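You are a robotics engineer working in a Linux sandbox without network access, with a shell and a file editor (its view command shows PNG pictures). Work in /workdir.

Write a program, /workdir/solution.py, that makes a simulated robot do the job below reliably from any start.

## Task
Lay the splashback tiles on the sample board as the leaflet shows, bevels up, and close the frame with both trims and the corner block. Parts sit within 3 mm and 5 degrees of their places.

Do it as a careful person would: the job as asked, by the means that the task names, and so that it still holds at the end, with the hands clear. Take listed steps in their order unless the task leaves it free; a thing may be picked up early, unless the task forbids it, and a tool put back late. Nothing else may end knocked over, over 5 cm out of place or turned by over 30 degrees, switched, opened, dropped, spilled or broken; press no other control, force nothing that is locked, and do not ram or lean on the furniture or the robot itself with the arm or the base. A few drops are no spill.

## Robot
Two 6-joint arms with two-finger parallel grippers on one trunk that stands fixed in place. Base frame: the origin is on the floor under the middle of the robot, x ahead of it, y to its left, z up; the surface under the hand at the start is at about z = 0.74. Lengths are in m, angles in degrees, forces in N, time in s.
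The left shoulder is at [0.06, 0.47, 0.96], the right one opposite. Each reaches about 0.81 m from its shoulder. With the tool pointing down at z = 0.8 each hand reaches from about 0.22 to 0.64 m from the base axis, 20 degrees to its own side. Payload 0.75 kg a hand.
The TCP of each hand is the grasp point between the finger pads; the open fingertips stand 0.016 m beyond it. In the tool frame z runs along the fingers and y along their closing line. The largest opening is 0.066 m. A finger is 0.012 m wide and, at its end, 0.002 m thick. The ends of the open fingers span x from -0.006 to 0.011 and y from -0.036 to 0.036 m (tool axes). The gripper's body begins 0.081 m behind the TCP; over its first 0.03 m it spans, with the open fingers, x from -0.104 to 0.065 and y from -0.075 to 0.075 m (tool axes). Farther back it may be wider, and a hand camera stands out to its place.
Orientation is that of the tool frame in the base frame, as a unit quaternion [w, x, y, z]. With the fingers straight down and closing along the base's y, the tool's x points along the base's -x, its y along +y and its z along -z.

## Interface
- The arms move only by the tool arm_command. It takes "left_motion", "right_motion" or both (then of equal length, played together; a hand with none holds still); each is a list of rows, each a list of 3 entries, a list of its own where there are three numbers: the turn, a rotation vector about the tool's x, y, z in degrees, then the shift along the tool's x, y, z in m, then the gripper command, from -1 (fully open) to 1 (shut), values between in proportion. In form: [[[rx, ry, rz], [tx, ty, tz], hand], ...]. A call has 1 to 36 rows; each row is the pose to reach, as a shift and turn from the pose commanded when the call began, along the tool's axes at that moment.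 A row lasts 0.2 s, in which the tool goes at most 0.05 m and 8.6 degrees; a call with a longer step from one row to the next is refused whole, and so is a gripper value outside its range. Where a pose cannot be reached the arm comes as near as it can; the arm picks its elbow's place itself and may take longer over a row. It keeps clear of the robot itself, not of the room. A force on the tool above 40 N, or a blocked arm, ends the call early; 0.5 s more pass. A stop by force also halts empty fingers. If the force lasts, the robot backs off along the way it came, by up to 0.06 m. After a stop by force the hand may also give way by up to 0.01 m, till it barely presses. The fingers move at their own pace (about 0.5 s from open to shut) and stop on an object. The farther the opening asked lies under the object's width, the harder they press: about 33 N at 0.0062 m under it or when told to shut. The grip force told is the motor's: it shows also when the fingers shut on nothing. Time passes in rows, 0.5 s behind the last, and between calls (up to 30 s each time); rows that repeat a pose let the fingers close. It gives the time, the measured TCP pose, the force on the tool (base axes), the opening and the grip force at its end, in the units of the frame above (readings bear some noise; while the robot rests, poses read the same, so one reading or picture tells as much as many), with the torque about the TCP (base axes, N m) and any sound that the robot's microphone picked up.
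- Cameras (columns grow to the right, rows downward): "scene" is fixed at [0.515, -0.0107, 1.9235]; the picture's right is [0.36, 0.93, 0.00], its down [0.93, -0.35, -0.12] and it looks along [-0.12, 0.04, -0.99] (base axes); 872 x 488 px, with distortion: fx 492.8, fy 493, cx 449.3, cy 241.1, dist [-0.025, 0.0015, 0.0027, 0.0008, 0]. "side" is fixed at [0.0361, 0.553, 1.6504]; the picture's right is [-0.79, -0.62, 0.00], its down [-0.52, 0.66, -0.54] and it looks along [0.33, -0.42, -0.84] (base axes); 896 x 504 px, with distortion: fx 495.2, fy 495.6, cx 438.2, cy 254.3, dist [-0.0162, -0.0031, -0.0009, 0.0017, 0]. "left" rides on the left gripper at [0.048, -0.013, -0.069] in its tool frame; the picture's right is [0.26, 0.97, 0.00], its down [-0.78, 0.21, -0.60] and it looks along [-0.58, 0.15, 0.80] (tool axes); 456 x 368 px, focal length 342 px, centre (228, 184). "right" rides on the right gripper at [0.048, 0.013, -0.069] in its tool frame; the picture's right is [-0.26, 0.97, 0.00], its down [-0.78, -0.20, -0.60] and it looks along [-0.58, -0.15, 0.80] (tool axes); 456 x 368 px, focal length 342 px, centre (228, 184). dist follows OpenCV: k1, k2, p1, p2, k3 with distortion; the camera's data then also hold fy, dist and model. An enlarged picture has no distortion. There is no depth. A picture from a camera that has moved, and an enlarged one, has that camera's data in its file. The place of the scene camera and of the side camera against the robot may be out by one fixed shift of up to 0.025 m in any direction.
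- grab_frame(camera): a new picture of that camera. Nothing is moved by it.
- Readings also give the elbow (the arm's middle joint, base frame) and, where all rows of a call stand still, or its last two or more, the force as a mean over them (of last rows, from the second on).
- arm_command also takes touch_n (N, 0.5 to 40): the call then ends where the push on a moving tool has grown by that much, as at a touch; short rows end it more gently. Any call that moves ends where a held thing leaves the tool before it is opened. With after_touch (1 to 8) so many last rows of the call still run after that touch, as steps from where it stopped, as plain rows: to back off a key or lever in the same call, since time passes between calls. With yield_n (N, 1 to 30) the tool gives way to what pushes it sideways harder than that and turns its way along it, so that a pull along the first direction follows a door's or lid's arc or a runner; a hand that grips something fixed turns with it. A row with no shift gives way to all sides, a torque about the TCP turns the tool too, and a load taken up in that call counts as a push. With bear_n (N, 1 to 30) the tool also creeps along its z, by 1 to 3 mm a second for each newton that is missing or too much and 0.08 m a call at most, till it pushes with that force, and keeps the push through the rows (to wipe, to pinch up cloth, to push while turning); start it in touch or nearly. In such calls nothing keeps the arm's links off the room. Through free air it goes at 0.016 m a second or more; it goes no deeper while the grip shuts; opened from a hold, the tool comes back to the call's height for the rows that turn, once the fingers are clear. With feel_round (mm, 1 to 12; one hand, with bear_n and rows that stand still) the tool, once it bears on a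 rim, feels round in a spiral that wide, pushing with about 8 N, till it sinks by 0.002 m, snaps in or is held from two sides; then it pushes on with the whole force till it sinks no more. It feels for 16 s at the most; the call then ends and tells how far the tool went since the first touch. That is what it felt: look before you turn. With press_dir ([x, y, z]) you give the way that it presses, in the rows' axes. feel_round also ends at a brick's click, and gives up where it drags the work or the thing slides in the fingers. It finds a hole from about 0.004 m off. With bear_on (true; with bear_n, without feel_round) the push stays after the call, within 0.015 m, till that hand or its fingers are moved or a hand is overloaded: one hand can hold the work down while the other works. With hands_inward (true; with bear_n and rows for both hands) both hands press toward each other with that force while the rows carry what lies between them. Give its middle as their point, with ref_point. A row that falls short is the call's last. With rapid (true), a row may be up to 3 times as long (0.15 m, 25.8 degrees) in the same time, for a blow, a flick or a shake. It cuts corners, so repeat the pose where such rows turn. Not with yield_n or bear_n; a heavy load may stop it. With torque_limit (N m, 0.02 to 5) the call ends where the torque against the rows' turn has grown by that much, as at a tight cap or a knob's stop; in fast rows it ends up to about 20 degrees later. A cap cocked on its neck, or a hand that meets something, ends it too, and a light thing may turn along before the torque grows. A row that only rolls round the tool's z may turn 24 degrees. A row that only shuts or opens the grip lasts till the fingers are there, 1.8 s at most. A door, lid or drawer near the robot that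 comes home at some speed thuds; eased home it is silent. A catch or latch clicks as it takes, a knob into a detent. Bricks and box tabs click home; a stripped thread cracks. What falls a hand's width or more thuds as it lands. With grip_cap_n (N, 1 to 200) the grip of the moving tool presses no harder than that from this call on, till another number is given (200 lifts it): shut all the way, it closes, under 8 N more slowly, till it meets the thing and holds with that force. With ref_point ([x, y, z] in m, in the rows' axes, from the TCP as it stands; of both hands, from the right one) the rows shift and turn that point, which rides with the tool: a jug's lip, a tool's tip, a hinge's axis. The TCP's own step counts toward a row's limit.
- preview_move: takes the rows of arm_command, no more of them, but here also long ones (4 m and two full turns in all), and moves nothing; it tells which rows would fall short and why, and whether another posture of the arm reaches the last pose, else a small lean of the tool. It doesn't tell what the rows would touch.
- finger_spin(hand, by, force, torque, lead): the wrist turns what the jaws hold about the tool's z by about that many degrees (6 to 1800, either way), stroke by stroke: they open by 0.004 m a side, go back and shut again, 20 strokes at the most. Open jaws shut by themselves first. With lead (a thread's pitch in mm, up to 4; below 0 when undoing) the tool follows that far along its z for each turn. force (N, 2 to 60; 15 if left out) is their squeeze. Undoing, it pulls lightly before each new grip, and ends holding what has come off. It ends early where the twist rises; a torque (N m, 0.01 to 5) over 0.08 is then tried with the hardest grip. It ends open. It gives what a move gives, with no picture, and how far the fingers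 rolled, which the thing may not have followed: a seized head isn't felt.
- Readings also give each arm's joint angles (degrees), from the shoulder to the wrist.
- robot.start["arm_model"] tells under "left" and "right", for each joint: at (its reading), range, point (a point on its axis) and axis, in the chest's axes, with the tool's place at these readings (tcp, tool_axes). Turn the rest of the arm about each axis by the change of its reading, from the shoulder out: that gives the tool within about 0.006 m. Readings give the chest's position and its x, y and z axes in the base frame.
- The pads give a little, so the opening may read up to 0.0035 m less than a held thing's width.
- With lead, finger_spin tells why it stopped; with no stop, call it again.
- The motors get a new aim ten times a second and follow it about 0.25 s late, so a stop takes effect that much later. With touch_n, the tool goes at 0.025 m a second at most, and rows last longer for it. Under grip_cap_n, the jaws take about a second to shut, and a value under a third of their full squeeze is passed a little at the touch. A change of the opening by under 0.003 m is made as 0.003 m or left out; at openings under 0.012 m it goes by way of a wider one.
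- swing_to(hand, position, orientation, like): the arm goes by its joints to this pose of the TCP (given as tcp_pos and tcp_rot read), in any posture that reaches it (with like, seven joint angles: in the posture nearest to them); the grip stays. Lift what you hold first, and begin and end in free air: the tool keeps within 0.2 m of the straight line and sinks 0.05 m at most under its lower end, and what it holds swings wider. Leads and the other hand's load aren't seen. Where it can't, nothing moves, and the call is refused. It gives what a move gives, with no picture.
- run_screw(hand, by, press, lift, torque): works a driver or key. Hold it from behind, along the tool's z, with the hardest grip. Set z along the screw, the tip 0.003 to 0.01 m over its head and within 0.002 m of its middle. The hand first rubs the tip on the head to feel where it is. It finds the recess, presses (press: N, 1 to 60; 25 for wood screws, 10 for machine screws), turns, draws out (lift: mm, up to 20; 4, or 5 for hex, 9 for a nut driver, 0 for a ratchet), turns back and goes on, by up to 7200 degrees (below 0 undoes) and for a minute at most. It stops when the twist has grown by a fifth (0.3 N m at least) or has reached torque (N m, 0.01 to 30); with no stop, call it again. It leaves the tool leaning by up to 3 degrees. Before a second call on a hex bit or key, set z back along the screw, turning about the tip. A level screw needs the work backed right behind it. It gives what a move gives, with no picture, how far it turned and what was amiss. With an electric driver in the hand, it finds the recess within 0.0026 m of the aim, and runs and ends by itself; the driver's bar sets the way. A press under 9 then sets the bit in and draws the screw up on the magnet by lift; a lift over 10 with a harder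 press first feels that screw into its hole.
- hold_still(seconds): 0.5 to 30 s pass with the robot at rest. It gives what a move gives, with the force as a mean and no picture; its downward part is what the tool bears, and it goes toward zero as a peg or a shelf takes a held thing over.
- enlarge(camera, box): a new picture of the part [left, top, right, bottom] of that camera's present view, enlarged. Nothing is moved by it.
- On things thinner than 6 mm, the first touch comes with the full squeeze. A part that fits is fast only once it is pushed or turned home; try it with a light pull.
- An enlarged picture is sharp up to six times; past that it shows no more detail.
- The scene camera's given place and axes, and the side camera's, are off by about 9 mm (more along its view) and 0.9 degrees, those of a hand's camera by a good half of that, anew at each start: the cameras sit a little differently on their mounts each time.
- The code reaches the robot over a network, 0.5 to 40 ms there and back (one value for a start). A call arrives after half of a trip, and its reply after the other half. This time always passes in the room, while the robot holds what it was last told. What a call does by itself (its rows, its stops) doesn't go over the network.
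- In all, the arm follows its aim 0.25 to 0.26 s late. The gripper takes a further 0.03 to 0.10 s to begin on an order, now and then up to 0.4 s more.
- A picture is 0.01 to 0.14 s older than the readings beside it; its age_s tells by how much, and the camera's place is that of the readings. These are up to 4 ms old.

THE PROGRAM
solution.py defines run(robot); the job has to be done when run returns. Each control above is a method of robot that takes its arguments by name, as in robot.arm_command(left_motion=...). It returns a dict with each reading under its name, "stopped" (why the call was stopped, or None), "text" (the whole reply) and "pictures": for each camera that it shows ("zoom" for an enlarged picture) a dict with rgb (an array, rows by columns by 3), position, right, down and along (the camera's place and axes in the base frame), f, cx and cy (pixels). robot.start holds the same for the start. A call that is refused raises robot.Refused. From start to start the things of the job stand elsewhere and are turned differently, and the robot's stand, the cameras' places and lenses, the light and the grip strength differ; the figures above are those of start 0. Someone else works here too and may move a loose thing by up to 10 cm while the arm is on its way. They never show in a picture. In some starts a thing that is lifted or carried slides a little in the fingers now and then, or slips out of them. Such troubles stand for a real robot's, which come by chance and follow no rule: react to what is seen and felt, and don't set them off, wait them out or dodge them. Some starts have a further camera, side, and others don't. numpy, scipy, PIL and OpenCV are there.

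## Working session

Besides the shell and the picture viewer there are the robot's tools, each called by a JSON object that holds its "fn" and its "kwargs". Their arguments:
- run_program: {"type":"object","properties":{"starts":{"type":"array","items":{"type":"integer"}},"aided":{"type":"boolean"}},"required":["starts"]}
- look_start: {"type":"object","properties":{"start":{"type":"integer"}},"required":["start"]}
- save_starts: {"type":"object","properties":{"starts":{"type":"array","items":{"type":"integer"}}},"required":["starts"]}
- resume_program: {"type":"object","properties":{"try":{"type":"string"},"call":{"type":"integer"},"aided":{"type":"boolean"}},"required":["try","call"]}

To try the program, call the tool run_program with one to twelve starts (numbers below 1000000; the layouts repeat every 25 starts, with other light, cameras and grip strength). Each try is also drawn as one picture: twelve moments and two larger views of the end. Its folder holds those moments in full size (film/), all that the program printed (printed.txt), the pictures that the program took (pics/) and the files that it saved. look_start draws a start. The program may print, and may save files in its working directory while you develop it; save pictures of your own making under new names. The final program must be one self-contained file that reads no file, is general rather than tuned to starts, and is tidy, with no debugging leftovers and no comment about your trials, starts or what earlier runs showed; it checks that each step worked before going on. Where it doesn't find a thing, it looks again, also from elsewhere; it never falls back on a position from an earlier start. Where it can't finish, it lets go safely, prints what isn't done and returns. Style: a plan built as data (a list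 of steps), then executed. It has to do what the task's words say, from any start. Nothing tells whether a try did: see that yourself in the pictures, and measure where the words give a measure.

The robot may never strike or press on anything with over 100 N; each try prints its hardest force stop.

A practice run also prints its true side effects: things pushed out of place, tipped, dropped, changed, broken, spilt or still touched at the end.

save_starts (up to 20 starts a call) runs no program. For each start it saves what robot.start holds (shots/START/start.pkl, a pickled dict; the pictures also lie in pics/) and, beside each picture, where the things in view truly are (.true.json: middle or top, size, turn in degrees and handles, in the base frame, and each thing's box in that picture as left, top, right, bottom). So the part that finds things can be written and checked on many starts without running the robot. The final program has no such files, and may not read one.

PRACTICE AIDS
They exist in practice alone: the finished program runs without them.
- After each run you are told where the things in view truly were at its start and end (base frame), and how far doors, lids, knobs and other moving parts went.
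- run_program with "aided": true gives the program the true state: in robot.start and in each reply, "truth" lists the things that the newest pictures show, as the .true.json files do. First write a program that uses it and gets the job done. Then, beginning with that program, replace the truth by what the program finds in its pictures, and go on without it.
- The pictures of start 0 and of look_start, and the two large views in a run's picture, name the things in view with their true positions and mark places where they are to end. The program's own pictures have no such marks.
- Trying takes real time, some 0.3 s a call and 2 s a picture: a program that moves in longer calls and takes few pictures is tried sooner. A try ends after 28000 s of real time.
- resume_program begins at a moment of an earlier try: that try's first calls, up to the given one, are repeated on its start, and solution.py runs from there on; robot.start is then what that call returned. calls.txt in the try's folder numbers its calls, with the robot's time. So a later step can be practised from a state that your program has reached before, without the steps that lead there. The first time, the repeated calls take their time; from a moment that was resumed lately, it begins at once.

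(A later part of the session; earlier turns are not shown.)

```bash
cd /workdir && wc -l src/*.py && cat src/i_hands.py
```

```text
   105 src/a_base.py
   161 src/b_shapes.py
   239 src/c_fit.py
    78 src/d1_find.py
   306 src/d2_room.py
    73 src/e_fingers.py
    50 src/f_kin.py
   182 src/g_arm.py
   372 src/h_plan.py
   336 src/i_hands.py
   259 src/j_job.py
  2161 total


# ---------------------------------------------------------------- what the hands do

NEARBY = spread(0.8, 0.01, 0.01, 0.8)
HELD = np.array([6 * MM, 0.3 * MM, 3 * MM, 0.3 * DEG, 4 * DEG, 0.15 * DEG])
# Spin against the arm's heading, and tilt, of the views by which an arm learns its errors.
CALIBRATION = np.array([(0, 10), (70, 6), (140, -22), (-30, 25), (-85, 12)]) * DEG
PRESS_FORCE, FLOOR_FRICTION = 10.0, 0.5
HOVER, PIN_ENTRY, PIN_ENTERED, PIN_APPROACH = 15.5 * MM, 12.8 * MM, 10.3 * MM, 6.5 * MM
# How far below its release a load is sent on its pins, with the force along it and the turn that rock it there.
ROCKING = np.array([(0, 3, 0), (1.5, 0, 1.5), (3, 4, 0), (4, 0, 2)]) * (MM, 1, DEG)
PIN_SEARCH = np.array([(0, 0), (0, 0), (0.7, 0), (-0.7, 0), (0, 0.9), (0, -0.9), (1.4, 0), (-1.4, 0),
                       (0.6, 0.6), (-0.6, -0.6), (0.6, -0.6), (-0.6, 0.6)]) * MM


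def park_joints(side):
    sign = np.sign(SHOULDERS[side][1])
    return joints_for(side, frame(rot_z(-sign * 90 * DEG) @ DOWN, (0.08, 0.2 * sign, 1.02)))


def level_miss(pose, goal, points):
    """How far, seen from above, these points lie from where the goal would have them."""
    return (apply(pose, points) - apply(goal, points))[:, :2].ravel()


class Hands:
    """Moves one arm at a time while the other waits out of the scene camera's view."""

    def __init__(self, robot, room):
        self.robot, self.room = robot, room
        self.arms = [Arm(robot, side) for side in SHOULDERS]
        self.planner = Planner(room, self.arms)

    def outline(self, arm, opening=None):
        """Points of the hand and its load, in the tool frame."""
        points = hand_points(arm.width if opening is None else opening)
        return points if arm.load is None else np.vstack([points, apply(inverse(arm.grip), arm.load.shape.corners)])

    def hoisted(self, pose, points):
        return shifted(pose, UP * max(self.room.ceiling - apply(pose, points)[:, 2].min(), 0))

    def travel(self, arm, pose, opening=None):
        """Rises clear of all things and goes to the pose, or to above it where it lies lower."""
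        for other in self.arms:
            if other is not arm:
                self.park(other)
        arm.busy, points = True, np.vstack([self.outline(arm), self.outline(arm, opening)])
        start = self.hoisted(arm.tool, points)
        rise = arm.line(arm.tool, start, 0.08) if start[2, 3] > arm.tool[2, 3] + 6 * MM else []
        if rise and opening not in (None, arm.opening):
            arm.follow(rise)
            rise = []
        goal = arm.joints_at(self.hoisted(pose, points))
        arm.follow(rise + self.planner.route(arm, arm.joints_at(start), goal, points), opening)
        if arm.load:
            arm.load.pose = arm.tool @ inverse(arm.grip)
        if np.abs((arm.q - np.clip(goal, JOINT_LOW, JOINT_HIGH)) * JOINT_LEVER).max() > 0.03:
            raise Trouble(f"the {arm.side} arm does not get where it is sent")

    def withdraw(self, arm):
        """Rises clear of all things, and makes sure of the commanded pose."""
        points = self.outline(arm)
        arm.glide(self.hoisted(arm.tool, points))
        arm.swing(arm.aim)

    def park(self, arm):
        if arm.busy:
            if arm.calibrated:
                self.put_aside(arm)
                self.travel(arm, arm.tool_at(park_joints(arm.side)), OPEN)
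            arm.swing(park_joints(arm.side))
            arm.busy = False

    def picture(self, arm):
        return View(self.robot.grab_frame(camera=arm.side)["pictures"][arm.side])

    def glance(self, arm):
        """A view past the fingers, and where the camera is expected to be for it."""
        view = self.picture(arm)
        hide_fingers(view, arm.mount, arm.width)
        view.screens = [Thing("leaflet", self.room.leaflet @ frame(rot_x(90 * DEG)))]
        return view, arm.expected_camera(view)

    def look(self, arm, part=None, guesses=(), rough=False):
        """Corrects the arm's errors from its camera, and finds the part from the best (pose, doubt) guess."""
        view, expected = self.glance(arm)
        camera, covariance, _ = expected
        start = align_roughly(view, camera, self.room.things) if rough else camera
        results, carried = [], part is not None and part is arm.load
        for pose, doubt in guesses or [(None, None)]:
            others = [replace(thing) for thing in self.room.things if thing is not part]
            twins = [replace(part, pose=pose)] if part else []
            doubts = {**dict.fromkeys(others[1:], NEARBY), **dict.fromkeys(twins, doubt)}
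            found = fit([view], camera, covariance, others + twins, doubts,
                        (20, 12, 8, 4, 2, 2) if rough else (14, 8, 4, 2, 2), start, carried)
            present = others[:1] + [thing for thing in others[1:] if not found.refutes(thing)]
            surprise = difference(found.camera, camera)
            plausible = surprise @ np.linalg.solve(covariance, surprise) < 20
            if plausible and found.share(*present, *twins) > 0.6 and all(
                    found.confirms(twin, 6 if carried else 10)
                    and twin.place[2] > self.room.support(twin.place) - 1.5 * MM for twin in twins):
                merit = sum(found.matched[twin].sum() for twin in twins) * (0.85 if doubt is ASKEW else 1)
                results.append((merit * (0.7 if carried and results else 1), found, twins))
                if found.share(*twins) > 0.85:
                    break
        if not results:
            return False
        _, found, twins = max(results, key=lambda result: result[0])
        arm.learn(expected, found)
        if part:
            part.pose = arm.tool @ arm.mount @ inverse(found.camera) @ twins[0].pose if carried else twins[0].pose
        return True

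    def inspect(self, arm, part, rotation):
        """Finds a part from close by: lying flat if the picture allows it, else askew."""
        lookout = self.planner.lookout(arm, rotation, part.place)
        if lookout is None:
            raise Trouble(f"there is no place from which to look at the {part.kind}")
        self.travel(arm, lookout, OPEN)
        level = flat(*part.place[:2], self.room.support(part.place), yaw_of(part.pose))
        guesses = [(pose, LYING) for pose in near_misses(level, part.shape)]
        guesses.insert(len(guesses) if self.room.rests(part) else 0, (part.pose, ASKEW))
        if not self.look(arm, part, guesses):
            raise Trouble(f"the {part.kind} is not where it should be")

    def scout(self):
        """Goes over the table with the hands' cameras, for parts that the scene camera has not found."""
        for y, x in itertools.product(np.arange(-0.6, 0.61, 0.2), (0.3, 0.48, 0.66)):
            sight = np.array([x, y, TABLE_Z])
            arm = min(self.arms, key=lambda arm: np.linalg.norm(sight - SHOULDERS[arm.side]))
            pose = self.planner.lookout(arm, rot_z(arm.bearing(sight)) @ DOWN, sight, 0.17)
            if pose is not None and self.room.missing(*STOCK):
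                self.travel(arm, pose, OPEN)
                self.look(arm)
                view, (camera, *_) = self.glance(arm)
                self.room.mask(view, camera)
                self.room.search([view], camera)

    def calibrate(self, arm):
        """Finds the camera's place on the hand, then the arm's errors from views that agree with each other."""
        shoulder, board = SHOULDERS[arm.side], self.room.board.pose
        corner = apply(board, np.clip(apply(inverse(board), shoulder), (-0.17, -0.27, 0), (-0.03, -0.03, 0)))
        sights = sorted((p.place for p in self.room.parts), key=lambda p: np.linalg.norm(p - (corner + shoulder) / 2))
        fitting, agreed = 0, []
        for (spin, tilt), sight in zip(itertools.cycle(CALIBRATION), [corner] * 2 + sights[:2] + [corner] + sights):
            if agreed.count(False) == 2 or not any(agreed):
                arm.doubt, agreed = np.diag(ERROR_SPREAD ** 2), []
            rotation = rot_z(arm.bearing(sight) + spin) @ rot_y(-tilt) @ DOWN
            lookout = self.planner.lookout(arm, rotation, sight, 0.12 if agreed else 0.2)
            if lookout is None:
                continue
            self.travel(arm, lookout, OPEN)
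            if fitting < 0.7:
                shots = []
                for opening in (OPEN / 2, OPEN):
                    arm.set_fingers(opening)
                    shots.append((self.picture(arm), arm.width))
                arm.mount, fitting = fit_mount(shots, camera_mount(arm.side))
            agreed.append(fitting >= 0.7 and self.look(arm, rough=True))
            if sum(agreed) == len(CALIBRATION):
                arm.calibrated = True
                return
        raise Trouble(f"the {arm.side} arm cannot be calibrated")

    def check_load(self, arm):
        if not -5 * MM < arm.width - arm.load.shape.size[1] < 2 * MM:
            raise Trouble(f"the {arm.load.kind} is not held")

    def take(self, arm, part, grip):
        width, tool = part.shape.size[1], part.pose @ grip
        self.travel(arm, tool, width + GRASP_ROOM)
        view, (camera, covariance, _) = self.glance(arm)
        if fit([view], camera, covariance, self.room.things, {}).refutes(part):
            raise Trouble(f"the {part.kind} has gone from under the hand")
        arm.settle(lambda pose: level_miss(pose, tool, [TIP]), 2.5 * MM, 2)
        if arm.descend(tool) > 3 * MM:
            raise Trouble(f"the fingers do not get down round the {part.kind}")
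        arm.set_fingers(width - 9 * MM)
        miss = (part.place - (arm.tool @ inverse(grip))[:3, 3]) @ arm.tool[:3, :3]
        arm.load, arm.grip, arm.source = part, squared(grip @ frame(None, -miss)), part.pose
        self.check_load(arm)

    def look_at_load(self, arm, closely=False):
        """Finds how the load lies in the fingers; only the scene camera tells how far along a trim is held."""
        part, grip = arm.load, squared(arm.grip)
        trim = part.kind.endswith("trim")
        self.check_load(arm)
        slips = [flat(slide * MM, 0, 0) for slide in ((0,) if trim else (0, -6, 6, -12, 12))]
        slips += [frame(rot_y(angle * DEG)) for angle in (-10, 10)]
        doubt = HELD * (1, 1, 1, 1, min(part.shape.size[0] / 0.05, 1), 1)
        if not self.look(arm, part, [(arm.tool @ inverse(grip) @ slip, doubt) for slip in slips]):
            raise Trouble(f"the {part.kind} does not lie well in the fingers")
        if trim:
            part.pose = part.pose @ flat((inverse(part.pose) @ arm.tool - grip)[0] @ np.r_[TIP, 1], 0, 0)
            if closely:
                self.room.refine(part)
        arm.grip = inverse(part.pose) @ arm.tool

    def choose(self, arm, spots):
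        """The best of the spots for the load as it is held, and the load's pose there."""
        _, spot, pose = self.planner.hold(arm, arm.load, arm.grip, spots)
        if spot is None:
            raise Trouble(f"the {arm.load.kind} cannot be set down as it is held")
        return spot, pose

    def lower(self, arm, height):
        """Brings the load straight down until its middle would be at this height."""
        arm.glide(shifted(arm.tool, UP * (height - (arm.tool @ inverse(arm.grip))[2, 3])), 0.03, free=False)
        arm.load.pose = arm.tool @ inverse(arm.grip)

    def release(self, arm):
        """Opens the fingers; a toppled part that is let go on its edge falls on to its face as they draw back."""
        part, arm.load = arm.load, None
        arm.set_fingers(part.shape.size[1] + RELEASE_ROOM)
        middle = apply(part.pose, part.shape.solids[0].middle)
        if part.toppled and part.pose[2, 2] < 0.8:
            arm.glide(arm.tool @ flat(0, 0, -25 * MM), 0.03)
            part.toppled = False
        part.pose = flat(*middle[:2], self.room.support(middle), yaw_of(part.pose))

    def set_down(self, arm, pose):
        """Lowers the load on to a level place; tells whether it has met nothing on the way."""
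        corners = arm.load.shape.corners
        arm.glide(shifted(pose, UP * HOVER) @ arm.grip)
        arm.settle(lambda tool: level_miss(tool @ inverse(arm.grip), pose, corners), 1.0 * MM, 5)
        self.lower(arm, pose[2, 3] - 2 * MM)
        return apply(arm.load.pose - pose, corners)[:, 2].max() < 4.5 * MM

    def thread(self, arm, pose, drop):
        """Lowers the load over its pins; tells whether they have entered.

        The shoulder alone brings it to them: its arc is known beforehand, however the joint jerks.
        """
        def arrival(tool):
            q = arm.joints_at(tool)
            return arm.tool_at(q + arm.dip(q, (tool @ inverse(arm.grip) - entry)[2, 3])) @ inverse(arm.grip)

        def height():
            return (arm.tool @ inverse(arm.grip) - pose)[2, 3]

        part, entry = arm.load, shifted(pose, UP * PIN_ENTRY)
        holes, q = [(x, 0, 0) for x in part.shape.holes], arm.joints_at(entry @ arm.grip)
        arm.glide(arm.tool_at(q - arm.dip(q, PIN_APPROACH)))
        self.look_at_load(arm, closely=True)
        arm.settle(lambda tool: level_miss(arrival(tool), entry, holes), 0.7 * MM, 8)
        q, start = arm.q, height()
        for depth in start - np.array([6, 3]) * MM:
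            if height() > PIN_ENTERED:
                arm.follow(np.linspace(arm.q, q + arm.dip(q, depth), 6)[1:], free=False)
        if height() > PIN_ENTERED:
            return False
        for depth, force, spin in ROCKING:
            arm.glide(shifted(pose, UP * (drop - depth)) @ arm.grip, 0.03, free=False)
            if height() < drop + 1.2 * MM:
                break
            arm.rock(pose[:3, 0] * force, spin)
        arm.glide(arm.tool, free=False)
        self.look_at_load(arm)
        misses = np.abs(apply(part.pose, holes) - apply(pose, holes))
        return misses[:, 2].mean() < 6.5 * MM + drop / 2 and (misses < (3.5 * MM, 3.5 * MM, TRIM_HEIGHT)).all()

    def put(self, arm, spots):
        """Brings the load to one of the spots, and lets go only once it is down."""
        part = arm.load
        spot, pose = self.choose(arm, spots)
        for offset in PIN_SEARCH if spot.drop else PIN_SEARCH[:2]:
            self.travel(arm, pose @ arm.grip)
            self.look_at_load(arm)
            spot, pose = self.choose(arm, spots)
            if np.abs(level_miss(part.pose, pose, [(-0.1, 0, 0), (0.1, 0, 0)])).max() > 0.02:
                self.travel(arm, pose @ arm.grip)
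                self.look_at_load(arm)
            if self.thread(arm, pose @ flat(*offset, 0), spot.drop) if spot.drop else self.set_down(arm, pose):
                return self.release(arm)
        raise Trouble(f"the {part.kind} does not go down")

    def put_aside(self, arm):
        """Sets the load down without a look at it: on a free place, or else where it was taken."""
        part = arm.load
        if part and arm.width < arm.opening + 2 * MM:
            self.room.parts.remove(part)
            arm.load = None
        elif part:
            spots = itertools.islice(self.planner.free_spots(part), 120)
            _, spot, pose = self.planner.hold(arm, part, arm.grip, spots)
            pose = pose if spot else arm.source
            self.travel(arm, pose @ arm.grip)
            self.lower(arm, pose[2, 3])
            self.release(arm)

    def carry(self, plan):
        arm, part, planned = plan.arm, plan.part, plan.pose
        part.pose = planned
        self.inspect(arm, part, (part.pose @ plan.grip)[:3, :3])
        if np.abs(level_miss(part.pose, planned, part.shape.corners)).max() < 4 * MM:
            self.take(arm, part, plan.grip)
            self.put(arm, plan.spots)

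    def poise(self, arm, start):
        """Brings the shut fingertips over the start of a stroke, after a look from there."""
        self.travel(arm, start, OPEN)
        self.look(arm)
        arm.set_fingers(0.0)
        arm.settle(lambda pose: level_miss(pose, start, [TIP]), 2 * MM, 2)

    def push(self, stroke, ahead, expected):
        """Pushes a tile by its side, stopping short at first because the joints move in jerks; it forces nothing."""
        def shortfall(pose):
            return np.maximum((apply(end, [TIP]) - apply(pose, [TIP])) @ ahead, 0)

        arm, tile, start, end = stroke.arm, stroke.part, stroke.start, shifted(stroke.start, stroke.shift)
        self.poise(arm, start)
        if arm.descend(start) > 3.5 * MM:
            raise Trouble(f"the fingers do not get down beside the {tile.kind}")
        arm.glide(shifted(end, -ahead * 0.8 * MM), 0.025, free=False)
        if shortfall(arm.tool) < 8 * MM:
            arm.settle(shortfall, 0.35 * MM, 3)
        arm.glide(shifted(arm.tool, UP * 0.03 - ahead * 3 * MM), 0.08)
        tile.pose = expected

    def bear_on(self, stroke):
        """Presses the shut fingertips on a part's top and draws them along, if the stroke has a shift."""
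        arm, start = stroke.arm, shifted(stroke.start, -UP * 1.5 * MM)
        self.poise(arm, start)
        arm.glide(shifted(start, UP * 4 * MM))
        start = shifted(start, UP * max((arm.tool - start)[2, 3] - 4 * MM, 0) * (arm.force[2] > 11))
        down = -UP * PRESS_FORCE
        along = down + unit(stroke.shift) * PRESS_FORCE * FLOOR_FRICTION
        forces = [*np.linspace(0 * down, down, 6), down, along]
        arm.follow(arm.line(arm.tool, start, 0.02) + [arm.loaded(arm.joints_at(start), force) for force in forces]
                   + [arm.loaded(q, along) for q in arm.line(start, shifted(start, stroke.shift), 0.035)], free=False)
        height = (arm.tool - stroke.start)[2, 3]
        arm.follow([arm.loaded(arm.q, force) for force in (down, down / 2)]
                   + arm.line(arm.tool, shifted(arm.tool, UP * 0.03), 0.05))
        return height
```

```bash
cd /workdir && cat src/j_job.py
```

```text
# ---------------------------------------------------------------- the plan

PITCH = 49.5 * MM
# Tiles are aimed a little toward the fixed trims, which leaves the loose trims room.
SNUG = np.array([1.2, 0.7]) * MM
# (cost, height) at which to let go on the pins: low, unless the fingers would meet the tiles.
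PIN_DROPS = [(0, 3.5 * MM), (1.3, 5 * MM), (2.6, 6.5 * MM), (4, 8 * MM)]


@dataclass(frozen=True)
class Slot:
    """A part's place in the board's frame."""
    kind: str
    x: float
    y: float
    yaw: float
    where: str

    def __str__(self):
        return f"the {self.kind} {self.where}"


@dataclass(frozen=True)
class Step:
    """An action of the job. A tile is aimed so far aside, and may end within the leeway (mm) of that aim."""
    action: str
    slots: tuple = ()
    aside: float = 0.0
    leeway: tuple = (-1.1, 1.7)


def tile_row(number, *kinds):
    """The slots of a row, from left to right; rows count from the far trim."""
    slots, left = [], 3 * PITCH - SPAN / 2
    for kind in kinds:
        length = PITCH if kind == "half tile" else 2 * PITCH
        slots.append(Slot(kind, (2.5 - number) * PITCH - DEPTH / 2, left - length / 2, 90 * DEG,
                          f"in row {number}, place {len(slots) + 1}"))
        left -= length
    return tuple(slots)


ROWS = (tile_row(1, "black tile", "black tile", "black tile"),
        tile_row(2, "half tile", "grey tile", "grey tile", "half tile"),
        tile_row(3, "black tile", "green tile", "black tile"),
        tile_row(4, "half tile", "grey tile", "grey tile", "half tile"))
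FRAME = (Slot("corner block", NEAR_LINE, RIGHT_LINE, 0.0, "on the corner pin"),
         Slot("long trim", NEAR_LINE, -SPAN / 2, 90 * DEG, "on the near pins"),
         Slot("short trim", -DEPTH / 2, RIGHT_LINE, 0.0, "on the right pins"))
SLOTS = sum(ROWS, ()) + FRAME

# The pins leave no room to bring the last row's right half tile in last: it goes in early and a
# little aside, and the check of the row pushes it home.
PLAN = [Step("prepare"),
        *(step for row in ROWS[:3] for step in (*(Step("lay", (slot,)) for slot in row), Step("check", row))),
        Step("lay", ROWS[3][:1]),
        Step("lay", ROWS[3][3:], aside=-4.7 * MM, leeway=(-2.0, 1.0)),
        Step("lay", ROWS[3][1:2]),
        Step("lay", ROWS[3][2:3]),
        Step("check", sum(ROWS, ())),
        *(Step("pin", (slot,)) for slot in FRAME),
        Step("check", SLOTS)]


# ---------------------------------------------------------------- doing it

class Job:
    """Each action works from what the room is known to hold, so it can be begun again after trouble."""

    def __init__(self, robot):
        self.room = Room(robot)
        self.hands = Hands(robot, self.room)
        self.planner = self.hands.planner
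        self.mishaps = (Trouble, robot.Refused, np.linalg.LinAlgError, cv2.error)
        self.begun = set()

    def place(self, slot, offset=(0, 0)):
        return self.room.board.pose @ flat(slot.x + offset[0], slot.y + offset[1], SLAB, slot.yaw)

    def misfit(self, part, pose):
        """How far each corner lies from where this pose would have it, in the board's axes."""
        pose = min((pose @ turned for turned in part.shape.turns), key=lambda p: -p[:3, 0] @ part.pose[:3, 0])
        return (apply(part.pose, part.shape.corners) - apply(pose, part.shape.corners)) @ self.room.board.pose[:3, :3]

    def fills(self, part, slot, tolerance):
        misfit = self.misfit(part, self.place(slot))
        return part.kind == slot.kind and np.linalg.norm(misfit.mean(0)) < tolerance and np.abs(misfit).max() < 7 * MM

    def unfinished(self, slots):
        return [slot for slot in slots if not any(self.fills(part, slot, 3 * MM) for part in self.room.parts)]

    def survey(self, part=None):
        """Takes the arms out of the way and looks at the whole table, or at a part and, if it is there, the board."""
        for arm in self.hands.arms:
            self.hands.park(arm)
        if part is None:
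            return self.room.survey()
        points = apply(part.pose, part.shape.corners)
        if self.room.support(part.place) > TABLE_Z:
            return self.room.survey(np.vstack([points, [self.place(slot)[:3, 3] for slot in SLOTS]]))
        return self.room.survey(np.vstack([points - 0.03, points + 0.03]))

    def settled(self, part, besides=None):
        return any(self.fills(part, slot, 6.5 * MM) for slot in self.begun - {besides})

    def aside(self, part):
        return self.room.rests(part) and self.room.support(part.place) == TABLE_Z

    def candidates(self, slot):
        """The parts that are free to go into the slot; one that lies on the board or on another comes alone."""
        def free():
            return [part for part in self.room.parts if part.kind == slot.kind and not self.settled(part, slot)]

        if self.room.stale or not free():
            self.survey()
            if self.room.missing(*STOCK):
                self.hands.scout()
        if not free():
            raise Trouble(f"no {slot.kind} is seen")
        goal = self.place(slot)[:3, 3]
        parts = sorted(free(), key=lambda part: (self.aside(part), np.linalg.norm(part.place - goal)))
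        return parts if self.aside(parts[0]) else parts[:1]

    def clearing(self, parts):
        """A carry that takes the first of these parts that can be taken to a free place at its side of the table."""
        carries = (self.planner.carry([part], self.planner.table_spots(part, near=(0.35, np.sign(part.place[1]) * 0.3)))
                   for part in parts)
        return next(filter(None, carries), None)

    def fetch(self, parts, spots):
        """Moves one of the parts on its way: carried, or else dragged; or takes away what may be in that way."""
        others = sorted((part for part in self.room.parts if part not in parts and not self.settled(part)),
                        key=lambda part: abs(part.place[1]))
        move = (self.planner.carry(parts, spots)
                or self.clearing(part for part in others if not self.aside(part))
                or cheapest(filter(None, (self.planner.drag(part, spots) for part in parts)))
                or self.clearing(part for part in others if abs(part.place[1]) < 0.15))
        if move is None:
            raise Trouble(f"no {parts[0].kind} can be reached")
        if isinstance(move, Carry):
            self.hands.carry(move)
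        else:
            self.hands.inspect(move.arm, move.part, move.start[:3, :3])
            move = self.planner.drag(move.part, spots) or move
            self.hands.bear_on(move)
            move.part.pose = shifted(move.part.pose, move.shift)
        self.survey(move.part)

    def prepare(self, step):
        self.survey()
        for arm in self.hands.arms[::-1]:
            self.hands.calibrate(arm)

    def lay(self, step):
        """Brings a tile near its slot and pushes it home; tells whether anything had to be moved."""
        (slot,), (right, left) = step.slots, step.leeway
        goal, nudges = self.place(slot, SNUG + (0, step.aside)), 0
        for moves in range(20):
            tile, *_ = tiles = self.candidates(slot)
            misfit = self.misfit(tile, goal) / MM
            off = np.abs(misfit.mean(0)[:2])
            near = np.abs(misfit).max() < 4.5 and self.room.rests(tile)
            home = misfit[:, 0].min() > -1.6 and right < misfit[:, 1].min() <= misfit[:, 1].max() < left
            if near and (home or nudges == 4):
                return moves > 0
            push = self.planner.push(tile, goal, 0.4 * MM * nudges) if off.min() < 15 and off.max() < 115 else None
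            if push:
                self.hands.push(*push)
                self.survey(tile)
                nudges += near
            elif near:
                return moves > 0
            else:
                self.fetch(tiles, self.planner.staging(tile, goal))
        raise Trouble(f"{slot} does not go home")

    def press(self, part, along, draw=0.0):
        """Bears on a part near this place along it, and draws it so far that way; tells how high it stays."""
        contacts = [(1 - share, share * along) for share in (0.85, 0.6, 0.3, 0)]
        stroke = self.planner.press(part, contacts, part.pose[:3, 0] * np.sign(along) * draw)
        if stroke is None:
            raise Trouble(f"the {part.kind} cannot be pressed")
        height = self.hands.bear_on(stroke)
        if height < -4 * MM:
            raise Trouble(f"the {part.kind} is not under the fingers")
        return height

    def pin(self, step):
        """Sets a trim or the block on its pins and presses it down, which tells whether it is seated."""
        slot, = step.slots
        for _ in range(10):
            part, = self.candidates(slot)
            if part.toppled:
                self.fetch([part], self.planner.tipped_spots(part))
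                continue
            if np.abs(self.misfit(part, self.place(slot))).max() > 2.5 * MM:
                self.fetch([part], [Spot(cost, self.place(slot), drop) for cost, drop in PIN_DROPS])
                continue
            holes = part.shape.holes
            heights = [self.press(part, hole) for hole in holes]
            if np.ptp(heights) > 3 * MM:
                # One end rests on its neighbour, and drops when it is drawn off that.
                self.press(part, holes[np.argmin(heights)], 4 * MM)
                heights = [self.press(part, hole) for hole in holes]
            if max(heights) < 2.2 * MM:
                return True
            part.pose = shifted(part.pose, UP * max(np.mean(heights), 3 * MM))
        raise Trouble(f"{slot} does not go down")

    def check(self, step):
        """Looks at the whole table from above, and puts right what is amiss in these slots."""
        for _ in range(3):
            self.survey()
            amiss = [self.lay(Step("lay", (slot,))) for slot in step.slots if slot not in FRAME]
            amiss += [self.pin(Step("pin", (slot,))) for slot in self.unfinished(step.slots) if slot in FRAME]
            if not any(amiss):
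                break

    def let_go(self):
        """Sets down whatever is still held, and takes the hands away."""
        self.room.stale = True
        for arm in self.hands.arms:
            for _ in range(3):
                try:
                    if arm.busy and arm.calibrated:
                        self.hands.withdraw(arm)
                    self.hands.park(arm)
                except self.mishaps as mishap:
                    print(f"While letting go: {mishap}.")

    def do(self, step):
        """Does a step, beginning it again from a new look after trouble; tells whether that worked."""
        self.begun.update(step.slots)
        for arm in self.hands.arms:
            arm.troubles = []
        for attempt in range(9):
            try:
                if attempt == 4:
                    self.prepare(step)
                getattr(self, step.action)(step)
                return True
            except self.mishaps as mishap:
                print(f"Trouble: {mishap}.")
                for arm in self.hands.arms:
                    arm.troubles += [arm.aim] * arm.busy
                self.let_go()
        return False


def run(robot):
    job = Job(robot)
    for step in PLAN:
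        if not job.do(step) and step.action != "check":
            break
    job.let_go()
    left = job.unfinished(SLOTS) if job.room.board else SLOTS
    print("Not done: " + "; ".join(map(str, left)) + "." if left else "All tiles are laid and the frame is closed.")
```

```bash
cd /workdir && cat src/g_arm.py
```

```text
# ---------------------------------------------------------------- one arm

OPEN = 66 * MM
JOINT_ZERO = np.array([0, 78.77, 11.23, 0, 0, 0]) * DEG
JOINT_LOW = np.array([-125, -105, 23, -120, 15, -170]) * DEG
JOINT_HIGH = np.array([125, -9.4, 155, 120, 122, 170]) * DEG
JOINT_LEVER = np.array([0.6, 0.55, 0.35, 0.2, 0.2, 0.1])
JOINT_STIFFNESS = np.array([70, 270, 260, 38, 38, 20])
JOINT_SIGN = {"left": np.array([-1, 1, 1, -1, 1, -1]), "right": np.ones(6)}
# What may part the true tool from the read one: joint zeros, the base, the fingers, and a local rest.
LOCAL_SPREAD = spread(0.7, 0.5, 0.15, 0.15)
ERROR_SPREAD = np.r_[np.array([1.5, 0.8, 0.8, 2.2, 2.2, 2.2]) * DEG, np.array([25, 25, 4]) * MM,
                     0.3 * DEG, 0.3 * DEG, spread(1, 1.5, 0.3, 0.3), LOCAL_SPREAD]


def between(start, end, share):
    return nudged(start, difference(end, start) * share)


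class Arm:
    """Keeps track of an arm's command, friction and errors; poses are true ones, in the room."""

    def __init__(self, robot, side):
        self.robot, self.side = robot, side
        self.mount = camera_mount(side)
        self.errors, self.doubt = np.zeros(len(ERROR_SPREAD)), np.diag(ERROR_SPREAD ** 2)
        self.edges = np.zeros((2, 6))
        self.sense = np.zeros(6)
        self.opening = OPEN
        self.busy, self.calibrated = True, False
        self.load = self.grip = self.source = None
        self.troubles = []
        self.read(robot.start)
        self.aim = self.q - friction_band(self.q)[0]
        self.looked_at = self.q

    def read(self, reply):
        side = self.side
        q = np.radians(reply[f"{side}_joint angles"])[[0, 1, 3, 4, 5, 6]] * JOINT_SIGN[side] - JOINT_ZERO
        miss = reply[f"{side}_tcp_pos"] - forward(side, q)[:3, 3]
        self.q = q + np.linalg.pinv(rates(lambda v: forward(side, v), q)[:3]) @ miss
        self.width, self.stopped = reply[f"{side}_gripper_width"], reply.get("stopped")
        self.force = reply[f"{side}_contact_force"]

    def tool_at(self, q, errors=None):
        e = self.errors if errors is None else errors
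        base = frame(turn([e[9], e[10], 0]), SHOULDERS[self.side] + e[6:9])
        tool = shifted(forward(self.side, q + e[:6]), -SHOULDERS[self.side]) @ nudged(np.eye(4), e[11:17])
        return nudged(base @ tool, e[17:])

    def joints_at(self, pose):
        e = self.errors
        base = frame(turn([e[9], e[10], 0]), SHOULDERS[self.side] + e[6:9])
        tool = inverse(base) @ nudged(pose, -e[17:]) @ inverse(nudged(np.eye(4), e[11:17]))
        return joints_for(self.side, shifted(tool, SHOULDERS[self.side])) - e[:6]

    @property
    def tool(self):
        return self.tool_at(self.q)

    def bearing(self, point):
        x, y, _ = point - SHOULDERS[self.side]
        return np.arctan2(y, x)

    def expected_camera(self, view):
        """The pose of the hand's camera for this view, its covariance, and its rates over the errors."""
        q = self.q + np.linalg.pinv(rates(lambda v: forward(self.side, v), self.q), 0.02) @ difference(
            view.given @ inverse(camera_mount(self.side)), forward(self.side, self.q))
        kept = np.r_[np.ones(17), np.full(6, np.exp(-np.linalg.norm(q - self.looked_at) / (40 * DEG)))]
        self.errors, self.looked_at = self.errors * kept, q
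        self.doubt = self.doubt * np.outer(kept, kept) + np.diag((1 - kept ** 2) * ERROR_SPREAD ** 2)
        change = rates(lambda e: self.tool_at(q, e) @ self.mount, self.errors)
        covariance = change @ self.doubt @ change.T + np.diag(spread(0.15, 0.15, 0.04, 0.04) ** 2)
        return self.tool_at(q) @ self.mount, covariance, change

    def learn(self, expected, found):
        """Takes in where a fit, begun from expected_camera, has found the camera."""
        camera, covariance, change = expected
        gain = self.doubt @ change.T @ np.linalg.inv(covariance)
        self.errors = self.errors + gain @ difference(found.camera, camera)
        self.doubt = self.doubt - gain @ (covariance - found.covariance) @ gain.T

    def lag(self, q, sense):
        middle, half = friction_band(q)
        return middle - sense * half + np.where(sense > 0, self.edges[0], self.edges[1]) * np.abs(sense)

    def send(self, aims, opening=None):
        """Plays joint commands as rows, splitting any that is too long."""
        self.opening = self.opening if opening is None else opening
        grip = float(np.clip(1 - 2 * self.opening / OPEN, -1, 1))
        steps = []
        for last, aim in zip([self.aim] + list(aims), aims):
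            step = difference(forward(self.side, aim), forward(self.side, last))
            count = int(max(np.linalg.norm(step[:3]) / 0.045, np.linalg.norm(step[3:]) / (7.8 * DEG))) + 1
            steps += [last + (aim - last) * (k + 1) / count for k in range(count)]
        for first in range(0, len(steps), 36):
            origin = inverse(forward(self.side, self.aim))
            moves = [origin @ forward(self.side, aim) for aim in steps[first:first + 36]]
            rows = [[np.degrees(turn_vector(m[:3, :3])).tolist(), m[:3, 3].tolist(), grip] for m in moves]
            self.read(self.robot.arm_command(**{f"{self.side}_motion": rows}))
            self.aim = steps[first:first + 36][-1]
            if self.stopped:
                self.aim, self.sense = self.q - friction_band(self.q)[0], np.zeros(6)
                raise Trouble(f"the {self.side} arm was stopped: {self.stopped}")

    def set_fingers(self, opening):
        self.send([self.aim] * 2, opening)

    def follow(self, path, opening=None, free=True):
        """Runs along a path of joint angles, with each command set beyond its joint's friction."""
        path, start = np.clip(path, JOINT_LOW - DEG, JOINT_HIGH + 0.6 * DEG), self.q
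        idle = np.abs(path - start).max(0) * JOINT_LEVER < 0.25 * MM
        aims, anchor = [], start
        for q in path:
            moved = np.abs(q - anchor) > 0.02 * DEG
            self.sense = np.where(moved, np.sign(q - anchor), self.sense) * ~idle
            anchor = np.where(moved, q, anchor)
            aims.append(q - self.lag(q, self.sense))
        self.send(aims, opening)
        if free:
            moved = (self.q - start) * self.sense > 0.3 * DEG
            surprise = np.clip(self.q - path[-1], -0.6 * DEG, 0.6 * DEG) * moved * 0.3
            self.edges += surprise * np.array([self.sense > 0, self.sense < 0])

    def line(self, start, end, speed):
        """Joint angles along a straight line, easing into its end."""
        step = difference(end, start)
        length = max(np.linalg.norm(step[:3]), np.linalg.norm(step[3:]) * 0.15)
        shares = 1 - (1 - np.linspace(0, 1, int(length / (speed * 0.2)) + 3)[1:]) ** 1.5
        return [self.joints_at(between(start, end, share)) for share in shares]

    def loaded(self, q, force):
        """Where the soft joints have to be sent for the fingertips to exert this force at q."""
        return q + force @ rates(lambda v: forward(self.side, v) @ frame(None, TIP), q)[:3] / JOINT_STIFFNESS

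    def glide(self, pose, speed=0.06, **options):
        self.follow(self.line(self.tool, pose, speed), **options)

    def nudge(self, steps):
        """Adds these joint steps to the present commands, one row for each."""
        aims = [self.aim]
        for step in steps:
            sense = np.where(np.abs(step) * JOINT_LEVER > 0.1 * MM, np.sign(step), self.sense)
            aims.append(aims[-1] + step + (sense - self.sense) * friction_band(self.q)[1] * 0.6)
            self.sense = sense
        self.send(aims[1:])

    def settle(self, miss, tolerance, tries):
        """Shrinks miss(tool pose) without the shoulder and the elbow, whose jerks are too long for that."""
        for _ in range(tries):
            left = miss(self.tool)
            if np.abs(left).max() < tolerance:
                break
            ease = np.array([0.6 * (np.abs(left).max() > 1.6 * MM), 0, 0, 1, 1, 1])
            rate = np.array([miss(self.tool_at(self.q + step)) - left for step in np.diag(ease) * 1e-4]).T / 1e-4
            self.nudge([-ease * np.linalg.solve(rate.T @ rate + 0.04 ** 2 * np.eye(6), rate.T @ left)])

    def rock(self, force, spin):
        """Exerts this force and turns the hand by this angle, one way and then the other."""
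        swing = (self.loaded(self.q, force) - self.q) * (1, 0, 0, 1, 1, 1) + np.eye(6)[5] * spin
        self.nudge(np.outer(np.diff(np.sin(np.linspace(0, 2 * np.pi, 17))), swing))

    def dip(self, q, depth):
        """The joint step by which the shoulder alone lowers the tool by this depth."""
        return np.eye(6)[1] * depth / np.linalg.norm((forward(self.side, q)[:3, 3] - SHOULDERS[self.side])[:2])

    def descend(self, pose):
        """Goes down to the pose; tells by how much the tool stays above it."""
        self.glide(pose)
        for _ in range(2):
            if (self.tool - pose)[2, 3] > 1.2 * MM and self.force[2] < 11:
                self.nudge([self.dip(self.q, (self.tool - pose)[2, 3] - 0.5 * MM)])
        return (self.tool - pose)[2, 3]

    def swing(self, q):
        """Goes by the robot's own planning, after which the commanded pose is known exactly."""
        pose = forward(self.side, q)
        x, y, z, w = Rotation.from_matrix(pose[:3, :3]).as_quat()
        self.read(self.robot.swing_to(hand=self.side, position=pose[:3, 3].tolist(), orientation=[w, x, y, z]))
        self.aim, self.sense = q, np.zeros(6)
```

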